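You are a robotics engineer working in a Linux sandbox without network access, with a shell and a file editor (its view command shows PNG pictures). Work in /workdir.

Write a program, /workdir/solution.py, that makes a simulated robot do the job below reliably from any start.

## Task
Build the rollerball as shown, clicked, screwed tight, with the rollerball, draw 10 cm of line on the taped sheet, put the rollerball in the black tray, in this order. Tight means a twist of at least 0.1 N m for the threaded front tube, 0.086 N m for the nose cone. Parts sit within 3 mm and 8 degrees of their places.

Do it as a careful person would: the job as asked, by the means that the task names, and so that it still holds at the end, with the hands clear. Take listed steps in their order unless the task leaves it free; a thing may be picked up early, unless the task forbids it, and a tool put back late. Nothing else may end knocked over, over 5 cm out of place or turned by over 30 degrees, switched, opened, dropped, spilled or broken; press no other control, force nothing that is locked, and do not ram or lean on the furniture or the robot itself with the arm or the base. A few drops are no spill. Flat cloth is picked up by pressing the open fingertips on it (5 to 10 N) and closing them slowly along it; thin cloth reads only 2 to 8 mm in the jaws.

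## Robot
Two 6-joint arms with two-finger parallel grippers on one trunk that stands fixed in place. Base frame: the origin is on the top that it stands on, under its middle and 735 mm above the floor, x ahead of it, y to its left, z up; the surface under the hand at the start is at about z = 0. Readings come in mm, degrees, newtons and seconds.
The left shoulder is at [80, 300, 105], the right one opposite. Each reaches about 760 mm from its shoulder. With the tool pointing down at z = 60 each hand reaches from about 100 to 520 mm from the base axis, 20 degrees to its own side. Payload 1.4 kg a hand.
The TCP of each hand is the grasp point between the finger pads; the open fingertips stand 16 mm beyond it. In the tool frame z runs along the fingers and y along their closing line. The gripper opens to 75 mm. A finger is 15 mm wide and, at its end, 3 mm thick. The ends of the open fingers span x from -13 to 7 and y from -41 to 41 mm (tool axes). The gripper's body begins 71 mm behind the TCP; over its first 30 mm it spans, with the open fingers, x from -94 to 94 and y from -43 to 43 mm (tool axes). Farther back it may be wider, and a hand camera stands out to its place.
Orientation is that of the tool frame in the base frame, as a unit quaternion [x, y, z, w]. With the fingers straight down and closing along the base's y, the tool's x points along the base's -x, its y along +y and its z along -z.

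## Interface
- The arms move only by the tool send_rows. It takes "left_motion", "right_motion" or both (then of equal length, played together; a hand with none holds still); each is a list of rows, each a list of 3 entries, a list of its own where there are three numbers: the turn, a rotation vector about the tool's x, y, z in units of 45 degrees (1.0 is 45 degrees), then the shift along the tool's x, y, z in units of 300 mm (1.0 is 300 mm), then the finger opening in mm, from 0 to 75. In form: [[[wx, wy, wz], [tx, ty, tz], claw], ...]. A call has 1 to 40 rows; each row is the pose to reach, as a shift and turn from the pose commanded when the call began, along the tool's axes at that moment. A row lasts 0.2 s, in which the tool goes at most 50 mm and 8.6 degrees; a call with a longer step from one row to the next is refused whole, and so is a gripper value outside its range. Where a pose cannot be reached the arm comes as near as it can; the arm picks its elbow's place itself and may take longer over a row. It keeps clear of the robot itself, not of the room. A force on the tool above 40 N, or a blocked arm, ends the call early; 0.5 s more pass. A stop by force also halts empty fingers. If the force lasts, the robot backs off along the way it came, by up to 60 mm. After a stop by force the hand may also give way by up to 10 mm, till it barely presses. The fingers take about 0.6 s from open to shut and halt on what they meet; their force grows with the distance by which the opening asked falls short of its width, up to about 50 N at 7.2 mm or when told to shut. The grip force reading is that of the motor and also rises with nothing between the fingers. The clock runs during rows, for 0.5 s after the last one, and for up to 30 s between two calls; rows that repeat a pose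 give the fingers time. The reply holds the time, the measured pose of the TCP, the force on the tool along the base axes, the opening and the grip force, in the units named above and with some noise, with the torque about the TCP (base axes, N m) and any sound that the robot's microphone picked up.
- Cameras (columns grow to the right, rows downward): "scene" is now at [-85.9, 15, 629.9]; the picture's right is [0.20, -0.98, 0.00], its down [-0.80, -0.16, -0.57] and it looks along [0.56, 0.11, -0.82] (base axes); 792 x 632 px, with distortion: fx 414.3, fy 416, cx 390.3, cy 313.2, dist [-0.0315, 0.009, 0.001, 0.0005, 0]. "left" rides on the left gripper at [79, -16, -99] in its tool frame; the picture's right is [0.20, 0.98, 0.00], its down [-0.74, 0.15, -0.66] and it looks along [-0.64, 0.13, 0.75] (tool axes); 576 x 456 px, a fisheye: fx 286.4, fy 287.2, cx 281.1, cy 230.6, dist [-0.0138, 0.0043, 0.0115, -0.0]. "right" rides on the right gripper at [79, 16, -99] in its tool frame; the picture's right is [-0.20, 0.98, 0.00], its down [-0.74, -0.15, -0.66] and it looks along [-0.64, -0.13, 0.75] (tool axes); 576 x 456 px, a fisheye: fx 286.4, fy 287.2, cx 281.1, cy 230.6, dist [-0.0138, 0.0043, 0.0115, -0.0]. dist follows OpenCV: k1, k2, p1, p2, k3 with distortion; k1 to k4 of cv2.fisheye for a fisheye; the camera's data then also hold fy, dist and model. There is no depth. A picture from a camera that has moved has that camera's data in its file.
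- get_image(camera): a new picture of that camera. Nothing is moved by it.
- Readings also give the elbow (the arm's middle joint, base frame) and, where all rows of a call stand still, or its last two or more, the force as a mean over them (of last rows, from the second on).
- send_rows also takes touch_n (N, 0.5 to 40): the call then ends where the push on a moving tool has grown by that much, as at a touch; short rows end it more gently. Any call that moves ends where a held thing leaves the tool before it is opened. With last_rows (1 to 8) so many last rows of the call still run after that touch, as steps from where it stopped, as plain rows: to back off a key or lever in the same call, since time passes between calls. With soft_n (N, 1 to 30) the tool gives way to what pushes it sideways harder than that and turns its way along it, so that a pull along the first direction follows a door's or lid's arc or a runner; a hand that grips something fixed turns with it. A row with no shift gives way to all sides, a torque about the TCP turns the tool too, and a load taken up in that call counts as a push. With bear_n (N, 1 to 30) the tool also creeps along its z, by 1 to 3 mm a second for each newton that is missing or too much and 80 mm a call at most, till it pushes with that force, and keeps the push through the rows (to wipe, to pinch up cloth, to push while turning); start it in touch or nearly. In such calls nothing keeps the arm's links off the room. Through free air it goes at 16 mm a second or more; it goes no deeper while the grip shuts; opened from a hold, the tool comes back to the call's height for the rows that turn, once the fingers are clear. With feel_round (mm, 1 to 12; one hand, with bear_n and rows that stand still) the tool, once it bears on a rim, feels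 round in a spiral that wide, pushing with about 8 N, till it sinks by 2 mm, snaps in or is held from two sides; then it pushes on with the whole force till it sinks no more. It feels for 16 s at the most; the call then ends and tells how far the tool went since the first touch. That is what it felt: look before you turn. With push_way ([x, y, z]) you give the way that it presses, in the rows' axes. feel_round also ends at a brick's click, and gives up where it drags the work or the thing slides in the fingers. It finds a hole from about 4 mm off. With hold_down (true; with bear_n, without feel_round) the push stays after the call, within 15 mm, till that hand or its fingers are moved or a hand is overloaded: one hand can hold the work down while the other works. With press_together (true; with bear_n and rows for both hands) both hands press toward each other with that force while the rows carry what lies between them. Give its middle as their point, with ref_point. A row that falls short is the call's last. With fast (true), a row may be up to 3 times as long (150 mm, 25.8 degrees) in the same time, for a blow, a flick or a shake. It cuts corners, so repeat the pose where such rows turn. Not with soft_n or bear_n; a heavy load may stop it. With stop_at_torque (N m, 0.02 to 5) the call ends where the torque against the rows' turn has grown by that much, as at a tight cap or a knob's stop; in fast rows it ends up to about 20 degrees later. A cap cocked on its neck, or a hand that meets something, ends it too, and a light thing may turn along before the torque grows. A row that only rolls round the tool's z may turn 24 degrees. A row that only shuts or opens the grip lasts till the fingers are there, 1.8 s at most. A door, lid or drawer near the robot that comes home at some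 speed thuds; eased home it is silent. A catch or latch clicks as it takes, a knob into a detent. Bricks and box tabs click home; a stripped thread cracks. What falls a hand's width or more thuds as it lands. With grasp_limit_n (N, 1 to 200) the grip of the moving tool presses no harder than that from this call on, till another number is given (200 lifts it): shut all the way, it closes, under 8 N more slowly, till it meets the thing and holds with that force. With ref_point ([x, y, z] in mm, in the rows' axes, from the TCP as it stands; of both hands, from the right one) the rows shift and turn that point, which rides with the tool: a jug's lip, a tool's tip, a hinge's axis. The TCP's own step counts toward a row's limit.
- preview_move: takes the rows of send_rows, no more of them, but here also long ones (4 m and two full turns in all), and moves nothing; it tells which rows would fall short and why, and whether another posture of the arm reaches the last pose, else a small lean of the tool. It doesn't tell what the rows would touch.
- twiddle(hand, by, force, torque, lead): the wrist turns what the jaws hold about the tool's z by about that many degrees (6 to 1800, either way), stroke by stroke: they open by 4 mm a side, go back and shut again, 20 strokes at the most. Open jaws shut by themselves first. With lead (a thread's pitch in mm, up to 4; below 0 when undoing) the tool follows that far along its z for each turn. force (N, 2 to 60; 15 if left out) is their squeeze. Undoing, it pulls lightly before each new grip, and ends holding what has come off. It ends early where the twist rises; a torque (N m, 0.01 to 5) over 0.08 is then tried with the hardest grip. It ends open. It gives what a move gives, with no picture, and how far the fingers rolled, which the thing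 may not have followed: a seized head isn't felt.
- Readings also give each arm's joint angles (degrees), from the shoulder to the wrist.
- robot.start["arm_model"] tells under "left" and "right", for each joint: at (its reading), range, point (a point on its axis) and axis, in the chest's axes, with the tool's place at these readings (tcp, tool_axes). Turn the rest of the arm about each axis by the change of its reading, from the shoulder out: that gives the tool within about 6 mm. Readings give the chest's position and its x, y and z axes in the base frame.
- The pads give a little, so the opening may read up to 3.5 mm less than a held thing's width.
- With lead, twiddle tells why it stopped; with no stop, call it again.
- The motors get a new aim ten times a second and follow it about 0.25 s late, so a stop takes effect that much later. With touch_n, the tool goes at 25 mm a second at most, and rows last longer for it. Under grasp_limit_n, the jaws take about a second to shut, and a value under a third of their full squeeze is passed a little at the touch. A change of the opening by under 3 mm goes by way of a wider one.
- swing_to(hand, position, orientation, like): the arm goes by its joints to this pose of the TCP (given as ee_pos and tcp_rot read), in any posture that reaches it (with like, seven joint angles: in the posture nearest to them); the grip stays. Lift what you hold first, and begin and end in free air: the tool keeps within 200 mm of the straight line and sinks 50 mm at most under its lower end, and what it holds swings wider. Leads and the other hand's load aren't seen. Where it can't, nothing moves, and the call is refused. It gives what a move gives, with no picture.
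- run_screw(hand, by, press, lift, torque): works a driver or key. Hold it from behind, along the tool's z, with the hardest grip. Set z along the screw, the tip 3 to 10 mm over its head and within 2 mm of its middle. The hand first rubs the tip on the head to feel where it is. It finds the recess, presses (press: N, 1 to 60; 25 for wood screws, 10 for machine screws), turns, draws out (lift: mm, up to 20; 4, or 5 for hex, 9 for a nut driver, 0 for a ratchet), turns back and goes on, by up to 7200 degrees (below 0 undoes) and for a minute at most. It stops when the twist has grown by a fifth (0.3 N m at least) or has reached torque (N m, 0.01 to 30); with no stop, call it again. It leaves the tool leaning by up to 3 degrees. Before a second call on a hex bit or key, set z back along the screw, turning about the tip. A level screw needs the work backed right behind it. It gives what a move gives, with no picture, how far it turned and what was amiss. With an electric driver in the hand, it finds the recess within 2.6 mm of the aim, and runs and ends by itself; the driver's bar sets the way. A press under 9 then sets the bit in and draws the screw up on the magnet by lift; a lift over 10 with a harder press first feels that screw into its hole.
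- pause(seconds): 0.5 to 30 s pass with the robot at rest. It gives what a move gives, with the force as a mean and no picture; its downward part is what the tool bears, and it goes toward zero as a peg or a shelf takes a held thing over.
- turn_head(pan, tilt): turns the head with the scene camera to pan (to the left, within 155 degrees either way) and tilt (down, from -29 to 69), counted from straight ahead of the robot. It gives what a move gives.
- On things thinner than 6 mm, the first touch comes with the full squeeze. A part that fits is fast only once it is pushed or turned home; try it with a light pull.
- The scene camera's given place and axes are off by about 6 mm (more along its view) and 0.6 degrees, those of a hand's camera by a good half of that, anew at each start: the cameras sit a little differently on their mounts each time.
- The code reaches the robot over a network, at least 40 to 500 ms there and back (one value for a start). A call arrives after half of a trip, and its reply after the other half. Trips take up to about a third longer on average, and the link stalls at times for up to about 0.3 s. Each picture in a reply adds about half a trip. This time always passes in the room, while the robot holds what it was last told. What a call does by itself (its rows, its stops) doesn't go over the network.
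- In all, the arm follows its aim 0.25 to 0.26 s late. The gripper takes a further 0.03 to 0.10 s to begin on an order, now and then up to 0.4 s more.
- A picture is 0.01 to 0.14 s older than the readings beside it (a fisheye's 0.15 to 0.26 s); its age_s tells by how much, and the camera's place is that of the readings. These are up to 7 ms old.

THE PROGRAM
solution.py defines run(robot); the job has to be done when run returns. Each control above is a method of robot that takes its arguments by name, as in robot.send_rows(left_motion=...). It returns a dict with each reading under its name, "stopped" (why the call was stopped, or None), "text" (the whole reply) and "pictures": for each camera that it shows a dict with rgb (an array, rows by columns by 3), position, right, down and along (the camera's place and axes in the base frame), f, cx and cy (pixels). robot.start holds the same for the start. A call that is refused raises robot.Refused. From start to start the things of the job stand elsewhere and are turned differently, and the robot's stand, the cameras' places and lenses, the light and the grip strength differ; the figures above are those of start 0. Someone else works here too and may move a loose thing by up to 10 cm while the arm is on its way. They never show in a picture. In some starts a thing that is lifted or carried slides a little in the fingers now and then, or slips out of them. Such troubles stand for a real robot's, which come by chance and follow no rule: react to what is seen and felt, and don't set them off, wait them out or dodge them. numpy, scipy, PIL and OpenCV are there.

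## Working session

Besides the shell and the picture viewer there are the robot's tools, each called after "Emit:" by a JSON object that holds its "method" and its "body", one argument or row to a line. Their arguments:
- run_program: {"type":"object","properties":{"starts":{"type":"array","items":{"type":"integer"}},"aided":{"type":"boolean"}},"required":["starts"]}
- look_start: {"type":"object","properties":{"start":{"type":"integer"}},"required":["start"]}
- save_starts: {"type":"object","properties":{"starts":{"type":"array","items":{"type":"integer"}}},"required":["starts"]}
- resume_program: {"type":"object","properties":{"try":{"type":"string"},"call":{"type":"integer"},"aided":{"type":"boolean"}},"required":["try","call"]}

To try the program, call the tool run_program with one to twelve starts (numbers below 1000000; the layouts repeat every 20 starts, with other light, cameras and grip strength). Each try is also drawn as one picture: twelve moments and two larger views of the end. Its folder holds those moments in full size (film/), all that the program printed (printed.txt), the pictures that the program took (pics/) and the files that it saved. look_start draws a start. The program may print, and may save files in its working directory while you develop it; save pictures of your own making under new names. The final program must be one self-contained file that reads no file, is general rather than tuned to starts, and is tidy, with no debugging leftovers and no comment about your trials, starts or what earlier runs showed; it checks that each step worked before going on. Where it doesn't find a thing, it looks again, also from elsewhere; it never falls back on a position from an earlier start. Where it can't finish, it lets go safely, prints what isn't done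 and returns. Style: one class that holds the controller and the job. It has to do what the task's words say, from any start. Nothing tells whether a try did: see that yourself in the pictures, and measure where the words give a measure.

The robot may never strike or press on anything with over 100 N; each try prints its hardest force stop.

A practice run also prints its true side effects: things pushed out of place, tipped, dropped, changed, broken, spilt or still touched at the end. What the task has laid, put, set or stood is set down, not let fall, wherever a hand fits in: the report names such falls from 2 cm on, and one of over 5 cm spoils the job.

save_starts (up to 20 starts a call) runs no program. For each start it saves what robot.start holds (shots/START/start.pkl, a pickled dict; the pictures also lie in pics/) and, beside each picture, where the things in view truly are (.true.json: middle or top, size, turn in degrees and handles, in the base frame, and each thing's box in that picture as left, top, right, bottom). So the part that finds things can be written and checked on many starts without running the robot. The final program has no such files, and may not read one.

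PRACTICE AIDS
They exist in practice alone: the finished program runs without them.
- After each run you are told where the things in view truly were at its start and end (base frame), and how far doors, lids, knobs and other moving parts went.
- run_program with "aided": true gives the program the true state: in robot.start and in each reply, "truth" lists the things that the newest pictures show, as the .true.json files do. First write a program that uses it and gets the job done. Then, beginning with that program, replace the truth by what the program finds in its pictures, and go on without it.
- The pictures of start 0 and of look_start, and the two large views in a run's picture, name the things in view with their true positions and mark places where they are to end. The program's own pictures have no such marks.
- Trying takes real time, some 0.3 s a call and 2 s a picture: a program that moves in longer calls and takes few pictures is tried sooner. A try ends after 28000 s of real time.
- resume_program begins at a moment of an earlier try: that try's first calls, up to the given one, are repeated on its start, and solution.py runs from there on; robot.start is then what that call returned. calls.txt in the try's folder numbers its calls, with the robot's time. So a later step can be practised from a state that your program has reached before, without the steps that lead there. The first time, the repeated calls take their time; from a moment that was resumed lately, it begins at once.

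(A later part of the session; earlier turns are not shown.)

```bash
cd /workdir/dev; cat src/40_job.py
```

```text
# ---------------------------------------------------------------- the job

class Job:
    def __init__(self, robot):
        self.robot = robot
        self.arm = arm_of(robot.start)
        self.sounds = ''
        self.note(robot.start)
        self.opening = 75.0
        self.mount = inverse(self.read) @ camera_of(robot.start['pictures']['left'])
        self.values = {'offsets': np.zeros(6), 'sag': np.zeros(3), 'mount': np.zeros(6)}
        self.slack = np.zeros(6)
        self.bodies = {}
        self.built = []
        self.load = None  # the thing that the hand carries
        self.lanes = cycle([0, -25, 25, -45, 45, -12, 12])  # how far beside the sheet's middle lines are drawn
        self.headroom = HEADROOM
        self.table = 0.0
        self.last_seen = None  # where the thing of this step was when it got lost; None unless it is lost
        self.checked = []  # the spots where the thing of this step has been looked for
        self.blocked = []  # the ways to grip it in which the hand met something
        self.first_looks = cycle([(250, 130), (220, 280), (220, 0), (330, 200), (160, 200), (300, 40)])
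        self.caution = 0  # the extra room that the arm keeps after a trouble

    # ------------------------------------------------------------ moving

    def note(self, reply):
        self.reply = reply
        self.read = pose(reply['left_ee_pos'], Rotation.from_quat(reply['left_tcp_rot']).as_matrix())
        self.joints = np.array(reply['left_joint angles'])[JOINTS]
        self.gap = reply['left_finger_gap']
        self.sounds += reply.get('heard') or ''

    def error(self, joints):
        return reading_error(self.arm, joints, self.values['offsets'] + self.slack, self.values['sag'])

    def tool(self):
        """The tool's true pose, as far as it is known."""
        return self.error(self.joints) @ self.read

    def azimuth(self, point):
        return heading(point[:2] - self.arm.points[0, :2])

    def posture(self, goal):
        """The joint angles for a pose of the tool, or None if it is out of reach."""
        azimuth = self.azimuth(goal[:3, 3])
        roll = wrapped(heading(goal[:3, 1]) - 90 - azimuth)
        joints = np.array([-azimuth, 10, 100, 60, 90, np.clip(roll, -110, 110)])
        for _ in range(2):
            joints, short = joints_for(self.arm, inverse(self.error(joints)) @ goal, joints, margin=1.5)
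        return joints if short < 0.5 else None

    def leaning(self, goal, pivot=TIPS):
        """A pose, tilted outwards about a point of the tool as far as the arm needs to reach it."""
        point = carry(goal, pivot)
        for extra in range(0, 60, 2):
            result = turned(goal, turn(*turn(z=self.azimuth(point)) @ [0, -extra, 0]), point)
            if self.posture(result) is not None:
                return result
        return goal

    def to_bounds(self, points):
        """How far points are from the side wall, the leaflet and the low things beyond the sheet."""
        holder = self.frame('holder')
        ahead, left = ((points - holder[:3, 3]) @ holder[:3, :2] * np.sign(holder[0, 0])).T
        up = points[..., 2] - self.table
        beside, above = BRUSHES + left, up - 25
        to_brushes = np.hypot(beside.clip(0), above.clip(0)) + np.maximum(beside, above).clip(max=0)
        return np.minimum.reduce([WALL - left, LEAFLET + 0.3 * up - ahead, to_brushes])

    def room(self, goal, spared=(), extra=0):
        """How much room the arm has at a pose: to itself, the table, the bounds and all things not spared.

        All but the fingers count as thicker by an extra.
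        """
        joints = self.posture(goal)
        if joints is None:
            return -np.inf
        tool, axes, (foot, shoulder, elbow, _, wrist, _) = forward(self.arm, joints)
        camera = carry(tool, self.mount[:3, 3])
        to_itself = min(length(np.linspace(shoulder, elbow, 30) - camera).min() - 74,
                        length(foot + 40 * UP - camera) - 84, length((carry(tool, WRIST) - foot)[:2]) - 112)
        balls = hand_balls(self.opening)
        motor = [wrist + 54 * axes[4] + side * axes[3] for side in (-17, 17)]
        points = np.vstack([carry(goal, balls[:, :3]), carry(self.error(joints), [*motor, wrist, elbow])])
        gaps = [points[:, 2] - self.table, self.to_bounds(points)]
        gaps += [body.solid.distance(carry(inverse(self.local(name)), points))
                 for name, body in self.bodies.items() if not body.held and name not in ('sheet', *spared)]
        radii = np.r_[balls[:, 3], 13, 13, 36, 76]
        return min(to_itself - extra, (np.min(gaps, 0) - radii - extra * (radii > 10)).min())

    def roomy(self, goal):
        """Tells if the arm has ample room to come down to a pose and look from there."""
        return all(self.room(step) > 4 for step in (goal, self.lifted(goal)))

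    def choose(self, options, plan, spared=()):
        """The first option whose poses, plan(option), leave the arm room; or else the least tight."""
        best, most = None, -8 - self.caution
        for option in options:
            room = np.inf
            for goal in plan(option):
                room = min(room, self.room(goal, spared, self.caution)) if room > most else room
            if room > 0:
                return option
            if room > most:
                best, most = option, room
        if best is None:
            raise RuntimeError('the arm has no room for a step')
        return best

    def command(self, steps, **options):
        """Send poses, given as seen from the tool, as rows."""
        rows = [[(angles(step) / 45).tolist(), (step[:3, 3] / 300).tolist(), self.opening] for step in steps]
        try:
            self.note(self.robot.send_rows(left_motion=rows, **options))
        except self.robot.Refused as refusal:
            raise RuntimeError(f'a move was refused ({refusal})') from refusal
        if self.load and self.gap < 1.5:
            thing, self.load = self.load, None
            self.expect(thing, self.frame(thing.name))
            raise LookupError(f'the {thing.name} slipped from the fingers')

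    def send(self, poses, **options):
        """Lead the tool through true poses and let it come to rest. Tells if an option stopped it."""
        steps, joints, start = [np.eye(4)], self.joints, self.read
        for goal in poses:
            joints = joints_for(self.arm, inverse(self.error(joints)) @ goal, joints)[0]
            steps += glide(steps[-1], inverse(self.error(joints) @ start) @ goal, 48, 8.4)
        self.command(steps[1:] + steps[-1:], **options)
        stopped = self.reply['stopped']
        if stopped and not options:
            ahead = [inverse(self.read) @ start @ step for step in steps]
            reached = np.argmin([length(step[:3, 3]) + 3 * length(angles(step)) for step in ahead])
            self.command(glide(np.eye(4), ahead[max(reached - 2, 0)], 30, 7))
            raise RuntimeError(f'a move was {stopped}')
        return bool(stopped)

    def move(self, goal, stride=30, **options):
        """Go straight to a pose."""
        return self.send(glide(self.tool(), goal, stride, 7), **options)

    def settle(self, goal, tolerance=0.7):
        """Go straight to a pose, and make up for what the soft joints fall short."""
        for _ in range(5):
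            off = carry(goal, TIPS) - carry(self.tool(), TIPS)
            if max(length(off[:2]), abs(off[2]) / 1.5, length(angles(goal @ inverse(self.tool()))) / 2) < tolerance:
                return
            self.move(goal)
            if length(self.reply['left_contact_force']) > 7:
                break
        if length(carry(goal, TIPS) - carry(self.tool(), TIPS)) > 6 + tolerance:
            raise RuntimeError('the hand did not get to its place')

    def travel(self, goal):
        """Go to a pose through free air, turning the joints evenly."""
        end = self.posture(goal)
        if end is None:
            raise RuntimeError('a place is out of reach')
        count = int(np.abs(end - self.joints).sum() / 4) + 2
        path = [self.error(joints) @ forward(self.arm, joints)[0]
                for joints in np.linspace(self.joints, end, count)]
        poses, last = [], self.tool()
        for here, ahead in zip(path, path[1:]):
            if length(ahead[:3, 3] - last[:3, 3]) > 38 or length(angles(ahead @ inverse(last))) > 7.5:
                poses.append(last := here)
        poses.append(goal)
        for first in range(0, len(poses), 22):
            self.send(poses[first:first + 22])

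    def lifted(self, goal):
        """A pose, raised until the whole hand passes over everything on the table."""
        balls = hand_balls(self.gap)
        lowest = (carry(goal, balls[:, :3])[:, 2] - balls[:, 3]).min()
        return self.leaning(shifted(goal, max(0, self.headroom - lowest) * UP))

    def rise(self):
        goal = self.lifted(self.tool())
        if goal[2, 3] > self.tool()[2, 3] + 6:
            self.move(goal)

    def fly(self, goal):
        """Go to a pose over everything on the table, and come down to it from above."""
        self.rise()
        self.travel(self.lifted(goal))
        self.settle(self.leaning(goal), 3)

    def lower(self, goal, pivot=TIPS, touch=6, stage=12):
        """Feel down to a pose in stages, until it is reached or something is in the way."""
        lowest, stalls = np.inf, 0
        height = (carry(self.tool(), pivot) - carry(goal, pivot))[2]
        while stalls < 2 and height > 0.7:
            step = self.leaning(shifted(goal, max(0, height - stage) * UP), pivot)
            stopped = self.move(step, touch_n=touch + 3 * stalls)
            height = (carry(self.tool(), pivot) - carry(goal, pivot))[2]
            stalls = stalls + (1 if stopped else 0.5) if height > lowest - 0.5 else int(stopped)
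            lowest = min(lowest, height)

    def set_fingers(self, opening, force=200):
        self.opening, self.load = min(float(opening), 75), None
        for _ in range(2):
            self.command([np.eye(4)] * 3, grasp_limit_n=force)
            if not self.reply['stopped']:
                break

    # ------------------------------------------------------------ seeing

    def look(self):
        picture = self.robot.get_image(camera='left')['pictures']['left']
        image = picture['rgb'].astype(np.float32)
        shot = Record(name=object(), lens=picture, image=image, maps=edge_maps(image),
                      read=self.read, joints=self.joints, gap=self.gap)
        self.values[shot.name] = self.slack
        self.place('fingers', fingers(shot.gap), np.eye(4), 0, held=True)
        return shot

    def place(self, name, solid, anchor, spread, held=False, margin=0.8):
        """Say where a thing is thought to be, and how sure that is along and about its own axes."""
        self.values[name] = np.zeros(6)
        self.bodies[name] = Record(solid=solid, anchor=anchor, spread=np.maximum(spread, np.full(6, 0.01)),
                                   held=held, margin=margin)

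    def local(self, name, values=None):
        """A thing's pose in the base's frame, or in the tool's if it is held."""
        return self.bodies[name].anchor @ nudge((values or self.values)[name])

    def frame(self, name):
        return self.tool() @ self.local(name) if self.bodies[name].held else self.local(name)

    def eye(self, values):
        """The camera's pose in the tool's frame."""
        return self.mount @ nudge(values['mount'])

    def camera(self, shot, values):
        error = reading_error(self.arm, shot.joints, values['offsets'] + values[shot.name], values['sag'])
        return error @ shot.read @ self.eye(values)

    def pixels(self, shot, points):
        return to_pixels(shot.lens, carry(inverse(self.camera(shot, self.values)), points))

    def frames(self, shot, names, values):
        """The poses of things in a shot's camera."""
        hand, world = inverse(self.eye(values)), inverse(self.camera(shot, values))
        return {name: (hand if self.bodies[name].held else world) @ self.local(name, values) for name in names}

    def outline(self, shot, name, edges=None):
        self.bodies['fingers'].solid = fingers(shot.gap)
        frames = self.frames(shot, self.bodies, self.values)
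        blockers = [(body.solid, frames[other], body.margin) for other, body in self.bodies.items()
                    if other not in (name, 'sheet', 'tray')]
        return outline(shot, self.bodies[name].solid, frames[name], blockers, edges)

    def solve(self, shots, tolerance, calibrate=False, steady=False):
        """Move things, and unless it is steady the arm, until they agree with the edges traced in shots."""
        priors = {} if steady else {shot.name: (np.zeros(6), JOINT_SLACK) for shot in shots}
        priors.update({name: (np.zeros(6), self.bodies[name].spread) for name in shots[-1].found if name != 'fingers'})
        if calibrate:
            priors.update(CALIBRATION)
        adjust(self.values, priors, shots, self.frames, tolerance)
        self.slack = self.values[shots[-1].name]

    def fit(self, shots, names, radius=0, calibrate=False, steady=False):
        """Fit things to shots, from up to radius pixels off. Tells which share of each one's edges fits."""
        for reach in (7, 4, 2, 1.5) if calibrate else (3, 2, 1.5):
            for shot in shots:
                lines = {name: self.outline(shot, name) for name in names}
                shot.found = {name: trace(shot.image, line, reach, match(shot, line, radius)[0] if radius else (0, 0))
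                              for name, line in lines.items()}
            self.solve(shots, reach / 3, calibrate, steady)
            radius = 0
        frames = self.frames(shot, names, self.values)
        return {name: (np.abs(misfit(shot.lens, shot.found[name], frames[name])) < 0.7).sum()
                / max(len(lines[name].points), 15) for name in names}

    def best_of(self, shot, name, frames, radius):
        """Move a thing to that one of several poses whose outline fits a shot best. Tells how well."""
        body, scores = self.bodies[name], []
        self.values[name] = np.zeros(6)
        for body.anchor in frames:
            line = self.outline(shot, name)
            scores.append(match(shot, line, radius)[1] * (len(line.points) > 25))
        body.anchor = frames[np.argmax(scores)]
        return max(scores)

    def best_move(self, shot, names, moves, radius, bias=0.0):
        """That one of several moves after which some things together fit a shot best, with a bias to the first."""
        frames, edges = {name: self.frame(name) for name in names}, []
        for name, frame in frames.items():
            line = self.outline(shot, name)
            edges.append(np.c_[carry(frame, line.points), line.edges[:, 3:] @ frame[:3, :3].T])
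        edges, world = np.vstack(edges), inverse(self.camera(shot, self.values))
        scores = np.array([match(shot, project(shot, edges, world @ move), radius)[1] for move in moves])
        return moves[scores.argmax() if scores.max() > scores[0] + bias else 0]

    def from_above(self, shot, height, step, covers=()):
        """A level grid at a height over the table, its tones in a shot and where the shot shows it."""
        camera = self.camera(shot, self.values)
        xs, ys = np.arange(60, 600, step), np.arange(-380, 380, step) + camera[1, 3]
        grid = np.stack(np.broadcast_arrays(xs[:, None], ys, self.table + height), -1)
        pixels = self.pixels(shot, grid)
        shown = in_picture(shot, pixels) & (sample(self.free_view(shot, covers), pixels / 4) > 0.99)
        colours = sample(shot.image, pixels)
        self.table_colour = np.median(colours[shown & (length(grid[..., :2] - camera[:2, 3]) < 300)], 0)
        return grid, tones(colours, self.table_colour), shown

    def free_view(self, shot, covers):
        """Where a shot, at a quarter of its size, is free of the hand, its load and other covers."""
        rows, columns = shot.image.shape[:2]
        rays = to_rays(shot.lens, np.moveaxis(np.mgrid[:rows:4, :columns:4][::-1], 0, -1))
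        free = rays[..., 2] > 0.4
        for name, frame in self.frames(shot, self.bodies, self.values).items():
            if self.bodies[name].held or name in covers:
                free[free] = ~hidden(1000 * rays[free], self.bodies[name].solid, frame, 1.5)
        return free.astype(np.float32)

    def spot_rectangle(self, shot, size, colour, reach):
        """The pose of a flat thing of a size and a colour, within reach of the arm's foot, or None."""
        grid, tone, shown = self.from_above(shot, size[2], 3.0)
        allowed = length(grid[..., :2] - self.arm.points[0, :2]) < reach
        score, cell, yaw = best_rectangle(colour(tone), shown, allowed, size, 3.0)
        return pose((*grid[0, 0, :2] + 3 * cell, self.table), turn(z=yaw)) if score > 0.1 else None

    def register(self, shot, landmarks=('sheet', 'holder')):
        """Correct the arm's pose in a shot by landmarks, if they show well in it."""
        slack = self.slack
        names = [name for name in landmarks if len(self.outline(shot, name).points) > 40]
        if names and min(self.fit([shot], names, radius=16).values()) < 0.4:
            self.slack = self.values[shot.name] = slack

    def lookouts(self, places):
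        """Shots from high over one place after another, where the arm has room."""
        known = 'holder' in self.bodies
        for x, y in places:
            goal = self.leaning(pose((x, y, 196), pointing(min(self.azimuth((x, y)), 20), 8)))
            if known and self.room(goal, self.bodies) < 0:
                continue
            self.rise()
            self.travel(goal)
            shot = self.look()
            if known:
                self.register(shot)
            yield shot

    def spot_sheet(self, shot):
        """Look for the white sheet. Tells if it was found."""
        frame = self.spot_rectangle(shot, SHEET_SIZE, lambda tone: np.clip(tone.light, -0.1, 0.6), 450)
        if frame is None:
            return False
        self.place('sheet', SHEET, frame, (30, 30, 1.5, 0, 0, 10))
        return self.fit([shot], ['sheet', 'fingers'], radius=22, calibrate=True)['sheet'] > 0.5

    def spot_holder(self, shot):
        """Look for the green barrel in its holder. Tells if it was found."""
        grid, tone, shown = self.from_above(shot, 65, 1.5)
        _, _, stats, middles = cv2.connectedComponentsWithStats(((tone.green > 0.22) & shown).astype(np.uint8))
        frames = [pose((*grid[0, 0, :2] + 1.5 * middles[k, ::-1], self.frame('sheet')[2, 3]), turn(z=yaw))
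                  for k in np.argsort(-stats[:, 4])[1:5] if stats[k, 4] > 80 for yaw in range(0, 180, 10)]
        if frames:
            self.place('holder', HOLDER, frames[0], (30, 30, 1.5, 0, 0, 10), margin=0.3)
            self.best_of(shot, 'holder', frames, 14)
            if self.fit([shot], ['holder'], radius=14)['holder'] > 0.4:
                return True
            del self.bodies['holder']
        return False

    def stand_pen(self):
        """The pen as built so far stands in its holder, where it can lean a little."""
        solid = joined((BARREL, (0, 0, 0)), *((part.solid, part.seat * UP) for part in self.built))
        self.place(PEN.name, solid, self.frame('holder') @ pose(BARREL_FOOT * UP), (0.4, 0.4, 0.2, 0.4, 0.4, 4))

    def fix(self, name):
        """From now on a thing is taken to stay where it was found."""
        body = self.bodies[name]
        self.place(name, body.solid, self.frame(name), 0, margin=body.margin)

    def calibrate(self):
        """Find the sheet and the barrel, and learn the arm's errors by looking at them from all round."""
        self.values.update(offsets=np.zeros(6), sag=np.zeros(3), mount=np.zeros(6))
        self.bodies, self.slack = {}, np.zeros(6)
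        first = next((shot for shot in self.lookouts(islice(self.first_looks, 4)) if self.spot_sheet(shot)), None)
        if first is None:
            raise RuntimeError('the taped sheet was not found')
        places = self.frame('sheet')[:2, 3] + [(-20, 100), (-60, 160), (40, 160), (-60, 0), (0, -80)]
        if not self.spot_holder(first) and not any(self.spot_holder(shot) for shot in self.lookouts(places)):
            raise RuntimeError('the barrel was not found')
        shots, names = [first], ['sheet', 'holder', 'fingers']
        self.fit(shots, names, radius=8, calibrate=True)
        for name, back, height, yaw, tilt, opening in CALIBRATION_VIEWS:
            point = self.frame(name)[:3, 3]
            yaw += self.azimuth(point)
            self.opening = float(opening)
            views = [self.leaning(pose(point + turn(z=yaw) @ [-back * k, 0, height], pointing(yaw, tilt * k)))
                     for k in (1, 0.8, 0.6, 0.4, 0)]
            self.travel(self.choose(views, lambda view: [view], self.bodies))
            self.slack = np.zeros(6)
            self.stand_pen()
            shot = self.look()
            if self.fit([shot], names, radius=22, calibrate=True)[name] > 0.4:
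                shots.append(shot)
            for tolerance in (8, 2, 0.5):
                self.solve(shots, tolerance, calibrate=True)
        if len(shots) < len(CALIBRATION_VIEWS) - 1:
            raise RuntimeError('the pictures of the sheet and the barrel do not agree')
        self.fix('sheet')
        self.fix('holder')
        self.stand_pen()
        self.table = self.frame('holder')[2, 3]
```

```bash
cd /workdir/dev; cat src/42_parts.py | head -330
```

```text
    # ------------------------------------------------------------ finding the loose things

    def riders(self):
        """The names of the board and of what is on it."""
        return [name for name, body in self.bodies.items() if not body.held and self.on_board(self.local(name)[:3, 3])]

    def set_board(self, frame):
        """Say where the board is. What is on it goes along."""
        change = frame @ inverse(self.bodies['board'].anchor)
        for name in self.riders():
            self.bodies[name].anchor = change @ self.bodies[name].anchor
        self.place('board', BOARD, frame, 0)

    def on_board(self, points):
        off = carry(inverse(self.bodies['board'].anchor), points)[..., :2]
        return (2 * np.abs(off) < BOARD_SIZE[:2]).all(-1)

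    def ground(self, points):
        """The height of what a thing at these points rests on: the table, the board, the tray or the holder."""
        heights = np.full(points.shape[:-1], self.table)
        for name, size, height in SUPPORTS:
            if name in self.bodies:
                frame = self.local(name)
                over = (2 * np.abs(carry(inverse(frame), points)[..., :2]) < size[:2]).all(-1)
                heights[over] = frame[2, 3] + height
        return heights

    def set_out(self, board):
        """Take the parts that are still to be fitted to stand at their places on the board."""
        self.place('board', BOARD, board, 0)
        self.place('pegs', PEGS, board, 0, margin=0)
        for part in PARTS[len(self.built):]:
            self.expect(part, board @ pose(part.place))

    def expect(self, thing, frame, doubt=2):
        """Say where a thing is thought to stand or lie."""
        spread = (doubt, doubt, 0.1, 0.3, 0.3, 0) if stands(frame) else (0.3, 10, 10, 12, 1, 20 * (thing is PEN))
        self.place(thing.name, thing.solid, frame, spread)

    def lying(self, thing, point, yaw):
        """The pose of a thing that lies with its grip over a point and its top towards yaw."""
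        frames = []
        for slope in around(32, 2) if thing.height > 4 * thing.radius else [0]:
            frame = pose((*point[:2], 0), turn(z=yaw) @ turn(y=thing.rest + slope)) @ pose(-thing.grip * UP)
            under = carry(frame, thing.side)
            frames.append(shifted(frame, (self.ground(under) - under[:, 2]).max() * UP))
        return min(frames, key=lambda frame: carry(frame, thing.centre)[2])

    def sight_board(self, shot, doubt):
        """Measure where the board is, from up to so far off. Tells if it shows there."""
        before, slack = self.frame('board'), self.slack
        for shifts, radius in ((product(around(doubt, 3), around(doubt, 3), [0]), 4),
                               (product(around(4, 1), around(2, 1), around(4, 2)), 1)):
            self.set_board(self.best_move(shot, self.riders(), list(map(pose, shifts)), radius) @ self.frame('board'))
        self.place('board', BOARD, self.frame('board'), (2, 2, 2, 0.4, 0.4, 2))
        if self.fit([shot], ['board'])['board'] > 0.32:
            self.set_board(self.frame('board'))
            return True
        self.set_board(before)
        self.slack = slack
        return False

    def find_board(self):
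        """Find the board, and by the parts on it which way round it lies."""
        places = self.frame('holder')[:2, 3] + [(30, 170), (100, 170), (-40, 170), (60, 60), (-60, 60)]
        for shot in self.lookouts(places):
            frame = self.spot_rectangle(shot, BOARD_SIZE, lambda tone: np.clip(tone.warm, 0, 0.5), 480)
            if frame is None:
                continue
            self.set_out(frame)
            if not self.sight_board(shot, 17):
                continue
            shot = next(self.lookouts([self.frame('board')[:2, 3]]), shot)
            if not self.sight_board(shot, 23):
                continue
            ways, scores = [self.frame('board') @ pose(rotation=turn(z=yaw)) for yaw in (0, 180)], []
            names = ['pegs'] + [part.name for part in PARTS[len(self.built):]]
            for way in ways:
                self.set_out(way)
                scores.append(sum(match(shot, self.outline(shot, name), 3)[1] for name in names))
            self.set_out(ways[np.argmax(scores)])
            return
        raise RuntimeError('the board with the parts was not found')

    def sight(self, thing, radius):
        """Measure from close by where a thing is, from up to radius pixels off."""
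        shot, frame = self.look(), self.frame(thing.name)
        if thing is PEN and stands(frame):
            shares = self.fit([shot], ['holder', PEN.name], radius=8)
        elif self.on_board(frame[:3, 3]):
            if not self.sight_board(shot, 6 + radius // 2):
                self.find_board()
                raise RuntimeError('the board is not where it was')
            self.expect(thing, self.frame(thing.name))
            shares = self.fit([shot], [thing.name], radius=8 if stands(frame) else radius, steady=True)
        else:
            self.expect(thing, frame)
            if thing.long:
                grip, aside = carry(frame, thing.grip * UP), np.cross(UP, frame[:3, 2])
                moves = [turned(pose(y * aside), turn(z=yaw), grip) for y in around(6, 1) for yaw in around(12, 2)]
                self.expect(thing, self.best_move(shot, [thing.name], moves, radius, bias=0.03) @ frame)
            shares = self.fit([shot], [thing.name], radius=radius)
        if shares[thing.name] < (0.18 if self.caution else 0.27 - thing.faint):
            self.expect(thing, frame)
            raise LookupError(f'the {thing.name} is not where it was expected')

    def likeness(self, shot, thing, frame):
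        """How well a thing at a pose agrees with a shot in its edges and colour: above 0 is better than chance."""
        self.expect(thing, frame)
        line, skin = self.outline(shot, thing.name), self.outline(shot, thing.name, thing.skin)
        if min(len(line.points), len(skin.points)) < 6:
            return 0.0
        shift, score = match(shot, line, 6)
        colour = np.median(sample(shot.image, skin.pixels + shift), 0)
        strange = strangeness(tones(colour, self.table_colour), thing)
        shown = min(len(line.points) / (1.5 * thing.height + 4 * thing.radius), 1)
        doubt = 0.1 + clutter(shot, line.pixels + shift) + 0.15 * np.clip(strange - 1, 0, 3)
        return shown * (score + thing.faint - doubt)

    def hints(self, shot, thing):
        """The cells of each patch on the board or on the table that might be a thing."""
        for ground in (BOARD_SIZE[2], 0):
            covers = set(self.bodies) - {thing.name, 'sheet', 'board' if ground else None}
            grid, tone, shown = self.from_above(shot, ground + min(thing.radius, 6), 1.5, covers)
            shown &= self.on_board(grid) == bool(ground)
            if shown.any():
                yield from (grid[patch] for patch in patches(tone, shown, thing))

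    def resting(self, thing, point, yaws):
        """The poses in which a thing may rest with its middle over a point: lying towards yaws, or standing."""
        frames = [self.lying(thing, point + turn(z=yaw)[:, 0] * (thing.grip - thing.centre[2]), yaw) for yaw in yaws]
        return frames if thing.long else frames + [pose((*point[:2], self.ground(point)))]

    def readings(self, shot, thing, cells):
        """The rough poses in which a patch of cells may be a thing."""
        point, axis = cells.mean(0), np.linalg.eigh(np.cov(cells.T))[1][:, -1]
        extent, size = np.ptp(cells @ axis), 2 * np.hypot(thing.skin[:, 2].mean(), thing.radius)
        if not 0.3 * size < extent < 1.6 * size + 20:
            return []
        if not thing.long:
            return self.resting(thing, point, range(0, 360, 20))
        frames = []
        for way in (axis, -axis):
            end = point - way * (extent + PLUG) / 2
            if thing is PEN:
                frames += self.resting(PEN, point + 25 * way, heading(way) + np.array([0, -3, 3]))
            elif sample(shot.image, self.pixels(shot, end[None])).mean() < 0.6 * self.table_colour.mean():
                middle = end + (thing.centre[2] - PLUG / 2) * way
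                frames += self.resting(thing, middle, heading(way) + np.array([0, -2, 2]))
        return frames

    def discount(self, shot, thing):
        """Weaken those edges of a shot that the other things account for."""
        self.bodies.pop(thing.name, None)
        known = np.zeros(shot.maps.shape[1:], np.uint8)
        for line in [self.outline(shot, name) for name in self.bodies]:
            for pixel, along in zip(line.pixels + BORDER, line.normals[:, ::-1] * [4, -4]):
                cv2.line(known, np.int32((pixel - along).round()), np.int32((pixel + along).round()), 1, 3)
        shot.maps[:, known > 0] *= 0.2

    def slid(self, shots, thing, frame):
        """How well the edges in shots fit a thing at best if it is slid a little from a pose, and the pose then."""
        shifts, spot = np.array(list(product(around(16, 1), around(16, 1), [0]))), carry(frame, thing.centre)
        self.expect(thing, frame)
        scores = np.mean([sample(cv2.dilate(match_scores(shot, self.outline(shot, thing.name), 70), None),
                                 self.pixels(shot, spot + shifts) - self.pixels(shot, spot) + 70) for shot in shots], 0)
        return scores.max(), shifted(frame, shifts[scores.argmax()])

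    def locate(self, shots, thing, frames):
        """The sighting of a thing, near one of several poses, that fits shots best. Its weight tells how well."""
        rough = sorted((self.slid(shots, thing, frame) for frame in frames), key=lambda one: -one[0])
        found = []
        for edges, frame in rough[:2 * len(shots)] + [one for one in rough[2 * len(shots):] if stands(one[1])]:
            self.expect(thing, frame if stands(frame) else
                        self.lying(thing, carry(frame, thing.grip * UP), bearing(frame)))
            self.fit(shots, [thing.name], radius=3, steady=True)
            frame = self.frame(thing.name)
            weight = edges + np.mean([self.likeness(shot, thing, frame) for shot in shots]) - 0.25
            weight *= self.has_room(thing, frame)
            found.append(Record(frame=frame, spot=carry(frame, thing.centre), weight=weight))
        return max(found, key=lambda one: one.weight)

    def sightings(self, shot, thing):
        """All that might be a thing in a shot from high above."""
        self.discount(shot, thing)
        near = [cells for cells in self.hints(shot, thing) if length((cells.mean(0) - self.arm.points[0])[:2]) < 500]
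        readings = [self.readings(shot, thing, cells) for cells in near]
        return [self.locate([shot], thing, frames) for frames in readings if frames]

    def has_room(self, thing, frame):
        """Tells if a thing at a pose would be clear of the other things."""
        axis = carry(frame, np.outer(np.linspace(0, thing.height, 9), UP))
        gaps = [body.solid.distance(carry(inverse(self.frame(name)), axis)) for name, body in self.bodies.items()
                if name not in (thing.name, 'sheet', 'board', 'pegs')]
        return np.median(np.min([self.to_bounds(axis) + 10, *gaps], 0)) > 5

    def close_shots(self, spot):
        """Shots of a spot from two sides, as close as the arm has room."""
        shots, self.opening = [], 24.0
        for side in (-1, 1):
            views = (self.leaning(pose(spot + (0, aside, height), pointing(self.azimuth(spot) + side * yaw, 0)))
                     for aside in (0, -35, -70) for height in (60, 100, 140, 190) for yaw in (35, 20, 50, 5))
            view = next((view for view in views if self.roomy(view)), None)
            if view is not None:
                self.fly(view)
                shots.append(self.look())
                self.register(shots[-1], ['board'] if self.on_board(spot) else ['sheet', 'holder'])
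                self.from_above(shots[-1], 0, 3)
        return shots

    def confirm(self, shots, thing, frames, least=0.07):
        """Tells if shots show a thing in one of several poses. If so, it is taken to be there."""
        scores = [np.mean([self.likeness(shot, thing, frame) for shot in shots]) for frame in frames if shots]
        if max(scores, default=-1) < least:
            return False
        self.expect(thing, frames[np.argmax(scores)])
        self.fit(shots, [thing.name], radius=6)
        return True

    def perches(self, thing):
        """Where a thing may have dropped into: the pen in its holder, a part on the pen or on its peg."""
        if thing is PEN:
            return [[self.frame('holder') @ pose(BARREL_FOOT * UP)]]
        heights = [thing.seat + thing.turns] + [thing.mouth] * int(thing.mouth < self.pen_top())
        on_pen = [self.frame(PEN.name) @ pose(height * UP) for height in heights]
        return [on_pen, [self.frame('board') @ pose(thing.place)]]

    def likeliest(self, sightings, last):
        """The sighting that most shots agree with, near a last place and not checked yet; or None."""
        def votes(one):
            support = sum(max([0] + [other.weight for other in seen if length(other.spot - one.spot) < 12])
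                          for seen in sightings)
            checks = sum(length(one.spot - spot) < 20 for spot in self.checked)
            return support * 0.3 ** checks * 200 / (200 + length(one.spot[:2] - last[:2])) + one.weight / 100

        best = max((one for seen in sightings for one in seen), key=votes, default=None)
        return best if best and votes(best) > 0.1 else None

    def check(self, thing, spot):
        """Look for a thing at a spot from close by. Tells if it is there."""
        self.checked.append(spot)
        self.bodies.pop(thing.name, None)
        shots = self.close_shots(spot)
        for shot in shots:
            self.discount(shot, thing)
        points = spot + list(product(around(9, 9), around(9, 9), [0]))
        frames = [frame for point in points[np.unique(self.ground(points), return_index=True)[1]]
                  for frame in self.resting(thing, point, range(0, 360, 3 if thing.long else 10))]
        best = shots and self.locate(shots, thing, frames)
        if not best or best.weight < 0.19 - self.caution / 200:
            return False
        self.expect(thing, best.frame)
        return True

    def search(self, thing):
        """Look all over the table for a thing, and check the likeliest spots from close by."""
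        last = self.last_seen
        for frames in self.perches(thing):
            self.expect(thing, frames[0])
            if length(last[:2] - frames[0][:2, 3]) < 30:
                shots = self.close_shots(carry(frames[0], thing.height * UP))
                if self.confirm(shots, thing, frames, 0.07 - thing.sunk * self.caution / 120):
                    return
        if 'tray' not in self.bodies:
            self.find_tray()
        places = self.frame('holder')[:2, 3] + list(product((-50, 30, 110), (-130, -30, 70, 170)))
        places = places[length(places - self.arm.points[0, :2]) > 190]
        places = places[np.argsort(length(places - last[:2]))] + self.caution * np.array([-2, 2])
        seen = []
        for first in range(0, len(places), 4):
            seen += [self.sightings(shot, thing) for shot in self.lookouts(places[first:first + 4])]
            for _ in range(2):
                one = self.likeliest(seen, last)
                if one and self.check(thing, one.spot):
                    return
        raise LookupError(f'the {thing.name} was not found')

    # ------------------------------------------------------------ picking up and laying down

    def holds(self, thing):
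        return self.opening == 0 and 1.4 * thing.radius - 1 < self.gap < 2 * thing.radius + 1.5

    def pitch(self, thing):
        """By how much the tool is tilted to the thing it holds: 0 is from its top, 90 from its side."""
        axis = self.local(thing.name)[:3, 2]
        return np.degrees(np.arctan2(-axis[0], -axis[2]))

    def grasp(self, thing, way, frame=None):
        """The tool's pose that grips a thing at a yaw to its bearing and a tilt, just off the ground."""
        frame = self.frame(thing.name) if frame is None else frame
        from_above = stands(frame) and thing is not PEN
        point = carry(frame, (thing.grip if from_above else max(thing.grip, 7)) * UP)
        goal = pose(point, pointing(bearing(frame) + way[0], way[1])) @ pose(-TIPS if from_above else -PADS)
        lowest = carry(goal, [(6.5, 0, 15), (-4.4, 0, 16)])[:, 2].min()
        return shifted(goal, max(0, self.ground(point) + (2.5 if thing is PEN else 1.3) - lowest) * UP)

    def lying_ways(self, thing):
        """The grips on a lying thing that serve: to draw with the pen, to hold a part upright."""
        return [(0, 30), (180, -30)] if thing is PEN else [(0, -35), (0, -30), (0, -24)]

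    def ways(self, thing):
        """The ways to grip a thing where it is, the best first."""
        frame = self.frame(thing.name)
        azimuth = self.azimuth(frame[:3, 3])
        if not stands(frame):
            return self.lying_ways(thing) + [(yaw, tilt) for tilt in (0, 15, -15, 30) for yaw in (0, 180)]
        if thing is PEN:
            return sorted(((yaw, tilt) for yaw in range(0, 360, 60) for tilt in (55, 45)),
                          key=lambda way: abs(wrapped(bearing(frame) + way[0] - azimuth - 25)))
        tilts = {0, 5, thing.tilt} | ({22, 30, 40, 50} if thing.grip > 10 else set())
        ways = sorted(((yaw, tilt) for yaw in range(-70, 71, 10) for tilt in tilts),
                      key=lambda way: abs(way[0]) + 4 * abs(way[1] - thing.tilt) * (1 + (way[1] < thing.tilt)))
        return [(min(azimuth, 0) + yaw - bearing(frame), tilt) for yaw, tilt in ways]

    def pick(self, thing):
        """Come down over a thing, measuring its place on the way, grip it and lift it."""
        standing = stands(self.frame(thing.name))

        def hover(way):
            if standing:
                return shifted(self.grasp(thing, way), (thing.height - thing.grip + 15) * UP)
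            return max((shifted(self.grasp(thing, (way[0], tilt)), 60 * UP) for tilt in (0, way[1])),
                       key=lambda goal: min(self.room(self.lifted(goal)), 0))

        self.rise()
        self.opening = 2 * thing.radius + (16 if standing and thing is not PEN else 22)
        way = self.choose([way for way in self.ways(thing) if way not in self.blocked],
                          lambda way: (self.grasp(thing, way), self.lifted(hover(way))), [thing.name])
        self.fly(hover(way))
```

```bash
cd /workdir/dev; cat src/42_parts.py | tail -n +331; python3 lg.py 042_start873 425 460 rollerball; echo; python3 lg.py 042_start868 432 465 rollerball
```

```text
        self.sight(thing, 25)
        if not standing:
            self.travel(self.leaning(shifted(self.grasp(thing, way), 30 * UP)))
        goal = shifted(self.grasp(thing, way), 4 * UP)
        if self.caution:
            self.lower(goal, stage=20)
            if self.tool()[2, 3] > goal[2, 3] + 4:
                self.blocked.append(way)
                raise LookupError(f'the hand met something on its way to the {thing.name}')
        self.move(goal)
        self.grip(thing, way)

    def grip(self, thing, way):
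        """With the fingers round a thing, measure its place again, shut them and lift it."""
        self.sight(thing, 6)
        self.settle(shifted(self.grasp(thing, way), 4 * UP))
        self.lower(self.grasp(thing, way), touch=4)
        if self.reply['left_contact_force'][2] > 6:
            self.move(shifted(self.tool(), self.reply['left_contact_force'][2] / 6 * UP))
        self.set_fingers(0)
        if not self.holds(thing):
            raise LookupError(f'the fingers missed the {thing.name}')
        self.take(thing)
        self.move(shifted(self.tool(), (40 if thing is PEN else 25) * UP), stride=10)

    def take(self, thing):
        """The fingers have shut on a thing, which centres it between them."""
        held = inverse(self.tool()) @ self.frame(thing.name)
        pitch = np.degrees(np.arctan2(-held[0, 2], -held[2, 2]))
        grip = carry(held, thing.grip * UP) * [1, 0, 1]
        self.place(thing.name, thing.solid, pose(grip, turn(y=180 + pitch)) @ pose(-thing.grip * UP),
                   (2, 0.02, 1.5, 0.3, 2, 0), held=True)
        self.load = thing

    def follow_slide(self, shot, thing):
        """Find how far a long thing has slid along itself and swung in the fingers."""
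        tool, held = self.tool(), self.local(thing.name)
        back = inverse(tool @ held)
        moves = [tool @ turned(held, turn(y=swing), PADS) @ pose(slide * UP) @ back
                 for swing in around(30, 2) for slide in around(min(30, int(thing.height * 0.7)), 2)]
        held = inverse(tool) @ self.best_move(shot, [thing.name], moves, 3, bias=0.06) @ tool @ held
        self.place(thing.name, thing.solid, held, (1.5, 0.5, 1.5, 1, 1, 0), held=True)

    def watch(self, thing, others=()):
        """Measure how a held thing sits in the fingers, and where other things are."""
        shot = self.look()
        if thing is PEN or (self.caution and not others and thing.height > 4 * thing.radius):
            self.follow_slide(shot, thing)
        self.fit([shot], [*others, thing.name], radius=6)
        return shot

    def carrying(self, thing, along, point, yaw, lean=0):
        """The tool's pose that brings a spot on a held thing's axis to a point, leaning towards yaw."""
        return pose(point, turn(z=yaw) @ turn(y=lean)) @ pose(-along * UP) @ inverse(self.local(thing.name))

    def lay(self, thing):
        """Lay a held thing on the sheet, turned so that it can be gripped in a way that serves.

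        It would roll away, so if possible the fingers stay round it while the hand tilts to the new grip.
        """
        self.watch(thing)
        middle, pitch = self.frame('sheet')[:3, 3], self.pitch(thing)
        flipped = bool(pitch < 0)
        way = self.lying_ways(thing)[flipped and thing is PEN]

        def laying(point, yaw, above):
            spot = carry(self.lying(thing, point, yaw), thing.grip * UP) + above * UP
            return self.carrying(thing, thing.grip, spot, yaw + 180 * flipped, -thing.rest if flipped else thing.rest)

        berth = self.choose(
            [(middle + off, self.azimuth(middle + off) + side * yaw)
             for side in (-1, 1) for off in ((10, 26, 0), (18, 46, 0)) for yaw in (90, 100, 80, 70)],
            lambda berth: (laying(*berth, 1), laying(*berth, 50), self.grasp(thing, way, self.lying(thing, *berth))))
        self.fly(laying(*berth, 50))
        self.lower(laying(*berth, -4), touch=4, stage=30)
        left = self.frame(thing.name)
        self.set_fingers(2 * thing.radius + 7)
        self.expect(thing, self.lying(thing, carry(left, thing.grip * UP), heading(left[:3, 2])))
        if flipped and thing is not PEN:
            self.move(shifted(self.tool(), 25 * UP))
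            return
        tilts = np.linspace(pitch - (-thing.rest if flipped else thing.rest), way[1], 12)
        self.send([shifted(self.grasp(thing, (way[0], tilt)), 3 * UP) for tilt in tilts])
        self.grip(thing, way)

    def fetch(self, thing, least, most):
        """Get a thing into the hand at a pitch within limits; if need be, lay it down and grip it anew."""
        for _ in range(3):
            if not self.load:
                self.pick(thing)
            if thing is PEN:
                self.headroom = 75
            if least < (abs(self.pitch(thing)) if thing is PEN else self.pitch(thing)) < most:
                return
            self.lay(thing)
        raise RuntimeError(f'the {thing.name} could not be gripped in a way that serves')

    # ------------------------------------------------------------ building

    def pen_top(self):
        return max([BARREL_LENGTH] + [part.seat + part.height for part in self.built])

    def on_pen(self, part):
        """Where a part's lower end is in the pen's frame."""
        return carry(inverse(self.frame(PEN.name)), self.frame(part.name)[:3, 3])

    def over_pen(self, part, height, yaw, off=(0, 0)):
        """The tool's pose that holds a part upright with its lower end on the pen's axis, or a little off it."""
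        on_pen = min(height, self.pen_top())
        point = carry(self.frame(PEN.name), on_pen * UP) + turn(z=yaw) @ (*off, height - on_pen)
        return self.carrying(part, 0, point, yaw)

    def foot(self, part):
        return self.local(part.name)[:3, 3]

    def aim(self, part, height, yaw, off):
        """Bring a held part's lower end over the pen, until the camera shows it there."""
        for _ in range(5):
            self.watch(part, ['sheet', 'holder', PEN.name])
            goal = self.over_pen(part, height, yaw, off)
            wrong = self.frame(part.name)[:3, 3] - carry(goal, self.foot(part))
            if length(wrong[:2]) < 0.8 and abs(wrong[2]) < 3:
                return
            self.settle(self.leaning(goal, self.foot(part)))

    def click_in(self, yaw):
        """Push the refill in the barrel until it snaps: first harder, then holding it higher up."""
        for higher in (0, 10):
            if 'snap' in self.sounds or self.on_pen(REFILL)[2] > REFILL.stop + (12 if higher else 50):
                return
            if higher:
                self.set_fingers(20)
                self.expect(REFILL, self.frame(PEN.name) @ pose(REFILL.seat * UP))
                self.move(shifted(self.tool(), higher * UP))
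                self.set_fingers(0)
                self.take(REFILL)
            self.lower(self.over_pen(REFILL, REFILL.stop - 8, yaw), self.foot(REFILL), touch=14)

    def release(self, part):
        """Let go of a part on the pen, and see that it stays there. A click or a thread tells that by itself."""
        self.set_fingers(2 * part.radius + 14)
        frame = self.frame(PEN.name) @ pose((part.seat + part.turns) * UP)
        self.place(part.name, part.solid, frame, 0)
        if 'thud' in self.sounds:
            raise LookupError(f'the {part.name} fell')
        if not (part is REFILL or part.turns or part.sunk):
            shot = self.look()
            if self.likeness(shot, part, frame) + match(shot, self.outline(shot, part.name), 6)[1] < 0.3:
                raise LookupError(f'the {part.name} does not show on the pen')

    def stand_aside(self, part):
        """Stand a held part on the free corner of the board, where it rights itself for a new grip."""
        point = carry(self.frame('board'), FREE_CORNER)
        yaw = self.choose(self.azimuth(point) + np.array(around(80, 20)),
                          lambda yaw: [self.carrying(part, 0, point + 2 * UP, yaw)])
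        self.fly(self.carrying(part, 0, point + 30 * UP, yaw))
        self.lower(self.carrying(part, 0, point - 2 * UP, yaw), self.foot(part), touch=4)
        self.set_fingers(2 * part.radius + 14)
        self.expect(part, pose(point))

    def put_on(self, part):
        """Lower a held part into its place on the pen and let go of it."""
        top = self.pen_top()
        self.rise()
        if self.caution:
            self.watch(part)
        leeway = 2.5 + (part.stop - part.seat - part.turns) * (self.pitch(part) > 40)
        yaw = self.choose(
            self.azimuth(self.frame(PEN.name)[:3, 3]) + np.array(around(80, 20)),
            lambda yaw: (self.over_pen(part, part.stop, yaw), self.leaning(self.over_pen(part, top + 16, yaw))),
            [PEN.name])
        self.travel(self.leaning(self.over_pen(part, top + 16, yaw), self.foot(part)))
        for tries, off in enumerate(((0, 0), (0, 0), (1.8, 0), (-1.8, 0), (0, 1.2), (0, -1.2), (3.5, 0), (-3.5, 0))):
            self.aim(part, top + 4 + tries, yaw, off)
            if part.mouth < top:
                self.lower(self.over_pen(part, part.mouth + 5, yaw, off), self.foot(part), stage=30)
                if self.on_pen(part)[2] < top - 3:
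                    self.aim(part, part.mouth + 3, yaw, off)
            self.sounds = ''
            self.lower(self.over_pen(part, part.stop - 2, yaw, off), self.foot(part))
            if part is REFILL:
                self.click_in(yaw)
            self.watch(part, ['sheet', 'holder', PEN.name])
            if 'snap' in self.sounds if part is REFILL else self.on_pen(part)[2] < part.stop + leeway:
                self.release(part)
                return
            lift = top + 6 + tries - self.on_pen(part)[2]
            self.move(self.leaning(shifted(self.tool(), lift * UP), self.foot(part)))
        if self.caution and not part.long:
            self.stand_aside(part)
        raise RuntimeError(f'the {part.name} did not go on')

    def twist(self, angle, lead=0.0, **options):
        """Turn the hand clockwise about the upright through the fingertips. Tells if it was stopped."""
        tool = self.tool()
        tips = carry(tool, TIPS[2] * UP)
        return self.send([shifted(turned(tool, turn(z=-done), tips), -lead * done / 360 * UP)
                          for done in np.linspace(0, angle, int(angle / 8) + 2)[1:]], **options)

    def upright_over(self, part, height, yaw):
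        """The tool's pose, along the pen's axis, that grips a part whose lower end is at a height."""
        point = carry(self.frame('holder'), (BARREL_FOOT + height + part.grip) * UP)
        return self.leaning(pose(point, pointing(yaw, 0)) @ pose(-TIPS[2] * UP))

    def regrip(self, part, height, force):
        """Let go of a part on the pen, turn the wrist back and take hold of it again."""
        self.set_fingers(2 * part.radius + 14)
        back = (self.joints[5] - 100) * 1.1
        self.command([pose(rotation=turn(z=angle)) for angle in np.linspace(0, back, int(abs(back) / 23) + 2)[1:]])
        self.settle(self.upright_over(part, height, heading(self.tool()[:3, 1]) - 90), 1)
        self.set_fingers(0, force)
        if not self.holds(part):
            raise LookupError(f'the fingers missed the {part.name} on the pen')

    def screw(self, part):
        """Run a part down its thread with a light grip, then twist it tight with a hard one."""
        goal = self.upright_over(part, part.stop, self.azimuth(self.frame('holder')[:3, 3]))
        if length(angles(goal @ inverse(self.tool()))) > 25:
            self.fly(goal)
        self.move(goal)
        done, stopped = 0, False
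        while not (stopped and done > 360 * (part.turns - 1.5)):
            if done > 360 * (part.turns + 3):
                raise RuntimeError(f'the thread of the {part.name} did not take')
            self.regrip(part, part.seat + max(part.turns - done / 360, 0), 25)
            before = heading(self.tool()[:3, 1])
            stopped = self.twist(225, lead=1, stop_at_torque=0.1)
            done += max((before - heading(self.tool()[:3, 1]) + 20) % 360 - 20, 90)
        self.regrip(part, part.seat, 200)
        twists = [0]
        while np.mean(twists[-2:]) < TIGHT:
            if len(twists) > 30:
                raise RuntimeError(f'the {part.name} did not get tight')
            self.twist(6)
            twists.append(self.reply['left_moment'][2])
        self.set_fingers(2 * part.radius + 14)

    def fit_part(self, part):
        """Put a part on the pen, unless it has fallen into its place, and screw it tight if it has a thread."""
        if self.load or part is REFILL or length(self.on_pen(part) - (part.seat + part.turns) * UP) > 6:
            self.fetch(part, -10, 85)
            self.put_on(part)
        if part.turns:
            self.screw(part)
        del self.bodies[part.name]
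        self.built.append(part)
        self.stand_pen()

425 n3 253.6 18.1 19.8 F -1.6 1.6 -1.1 g 19.0 grasp 
426 n6 253.7 17.9 58.8 F 0.6 0.0 -0.6 g 0.0 
427 n3 254.0 17.7 59.1 F -0.2 1.3 -0.8 g 35.0 grasp 
428 n6 252.8 20.4 192.2 F 0.2 -0.7 -1.2 g 35.0 
429 n21 322.5 94.2 195.1 F 1.4 -1.3 0.8 g 35.0 
430 img ('erball', 263.0, 4.0, 11.0, 90, -54.0)
431 n4 245.7 97.0 194.5 F 1.4 -1.9 1.1 g 35.0 
432 img ('erball', 263.0, 4.0, 11.0, 90, -54.0)
433 n5 326.1 -0.7 195.1 F -1.9 2.9 -1.7 g 35.0 
434 img ('erball', 263.0, 4.0, 11.0, 90, -54.0)
435 n4 245.6 -1.3 194.5 F 2.1 -1.5 0.9 g 35.0 
436 img ('erball', 263.0, 4.0, 11.0, 90, -54.0)
437 n6 249.4 6.5 195.5 F -0.3 1.6 -1.1 g 24.0 
438 n6 250.1 3.5 73.9 F -0.4 2.4 -0.5 g 24.0 
439 img ('erball', 263.0, 4.0, 11.0, 90, -54.0)
440 n6 247.8 6.2 192.7 F 1.5 -0.2 -0.4 g 24.0 
441 n11 249.5 0.9 195.8 F 2.9 -4.7 2.7 g 24.0 
442 n6 250.1 -0.6 73.1 F -0.7 -0.5 0.9 g 24.0 
443 img ('erball', 263.0, 4.0, 11.0, 90, -54.0)
444 n6 250.4 0.3 192.0 F 3.2 -3.6 3.3 g 24.0 
445 n19 259.2 14.3 193.2 F -0.2 2.0 -0.7 g 43.0 
446 n5 260.4 12.6 82.2 F -0.8 2.2 -0.8 g 43.0 
447 img ('erball', 263.0, 4.0, 11.0, 90, -54.0)
448 n6 260.8 15.1 48.6 F 1.1 -1.7 0.7 g 43.0 
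449 n2 261.9 15.4 29.1 F 0.8 0.4 1.7 g 43.0 touch 
450 n2 262.0 14.2 23.6 F 0.5 1.1 0.2 g 43.0 touch 
451 n2 261.4 15.3 22.4 F -0.5 1.0 -0.4 g 43.0 
452 img ('erball', 261.0, 5.0, 10.0, 90, -51.0)
453 n2 257.5 14.2 22.2 F 1.9 -1.5 0.3 g 43.0 
454 n2 258.4 15.1 23.0 F 0.6 -0.4 0.1 g 43.0 
455 n2 258.1 14.4 22.1 F 1.7 -0.9 0.1 g 43.0 touch STOP
456 n2 258.2 14.4 19.9 F -0.1 -1.1 -0.2 g 43.0 touch 
457 n2 258.1 14.9 18.6 F -1.8 2.0 0.7 g 43.0 touch STOP
458 n3 259.0 14.0 19.3 F -0.6 -1.2 1.1 g 17.3 grasp 
459 n6 257.6 14.3 57.4 F 0.8 -0.3 -1.7 g 17.3 

432 n6 252.6 2.1 59.9 F 0.9 0.6 -1.6 g 18.9 
433 n3 252.8 3.8 97.6 F -0.9 0.3 -1.2 g 0.0 
434 n3 253.1 3.4 98.1 F -0.9 1.2 -0.2 g 35.0 grasp 
435 n5 250.3 5.4 198.8 F -0.3 0.4 -1.5 g 35.0 
436 n17 317.4 -10.5 200.8 F -2.1 2.9 -1.5 g 35.0 
437 img ('erball', 277.0, -9.0, 11.0, 90, -60.0)
438 n4 319.9 85.9 198.2 F 1.5 -1.5 1.6 g 35.0 
439 img ('erball', 276.0, -8.0, 11.0, 90, -60.0)
440 n5 238.6 -10.8 199.2 F -0.8 2.0 -1.2 g 35.0 
441 img ('erball', 276.0, -8.0, 11.0, 90, -60.0)
442 n4 241.8 86.1 198.2 F 1.7 -1.2 0.7 g 35.0 
443 img ('erball', 276.0, -8.0, 11.0, 90, -60.0)
444 n8 252.9 -16.5 201.4 F -1.4 1.8 -2.2 g 24.1 
445 n6 256.9 -22.1 74.2 F -1.4 2.6 0.3 g 24.1 
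446 img ('erball', 276.0, -8.0, 11.0, 90, -60.0)
447 n6 254.3 -18.2 197.8 F 2.1 -1.9 1.5 g 24.1 
448 n11 254.6 -19.7 200.0 F 1.2 -2.0 1.6 g 24.1 
449 n6 258.0 -24.3 75.7 F -1.8 2.1 -0.7 g 24.1 
450 img ('erball', 276.0, -8.0, 11.0, 90, -60.0)
451 n6 254.7 -21.2 196.5 F 0.6 -1.3 -0.2 g 24.1 
452 n19 264.0 -10.2 199.7 F -1.1 2.4 -1.4 g 43.0 
453 n5 266.8 -13.9 85.0 F 0.5 0.1 0.7 g 43.0 
454 img ('erball', 276.0, -8.0, 11.0, 90, -60.0)
455 n6 270.0 -12.6 52.9 F -1.6 1.3 -0.6 g 43.0 
456 n2 271.5 -11.7 33.2 F 0.9 -0.4 0.2 g 43.0 touch 
457 n2 271.4 -11.7 28.9 F -0.1 -0.6 0.5 g 43.0 touch 
458 n2 271.2 -12.2 28.4 F -1.3 1.9 -1.2 g 43.0 
459 img ('erball', 276.0, -7.0, 11.0, 90, -58.0)
460 n2 269.8 -11.6 26.7 F 1.8 -1.9 0.3 g 43.0 
461 n2 269.0 -11.8 27.4 F -0.3 0.6 -0.2 g 43.0 
462 n2 269.3 -11.3 25.2 F 0.0 0.6 0.7 g 43.0 touch 
463 n2 268.6 -11.4 23.0 F 0.2 -0.4 1.2 g 43.0 touch 
464 n3 268.6 -12.4 23.5 F 1.6 -1.0 2.9 g 17.8 grasp 
```

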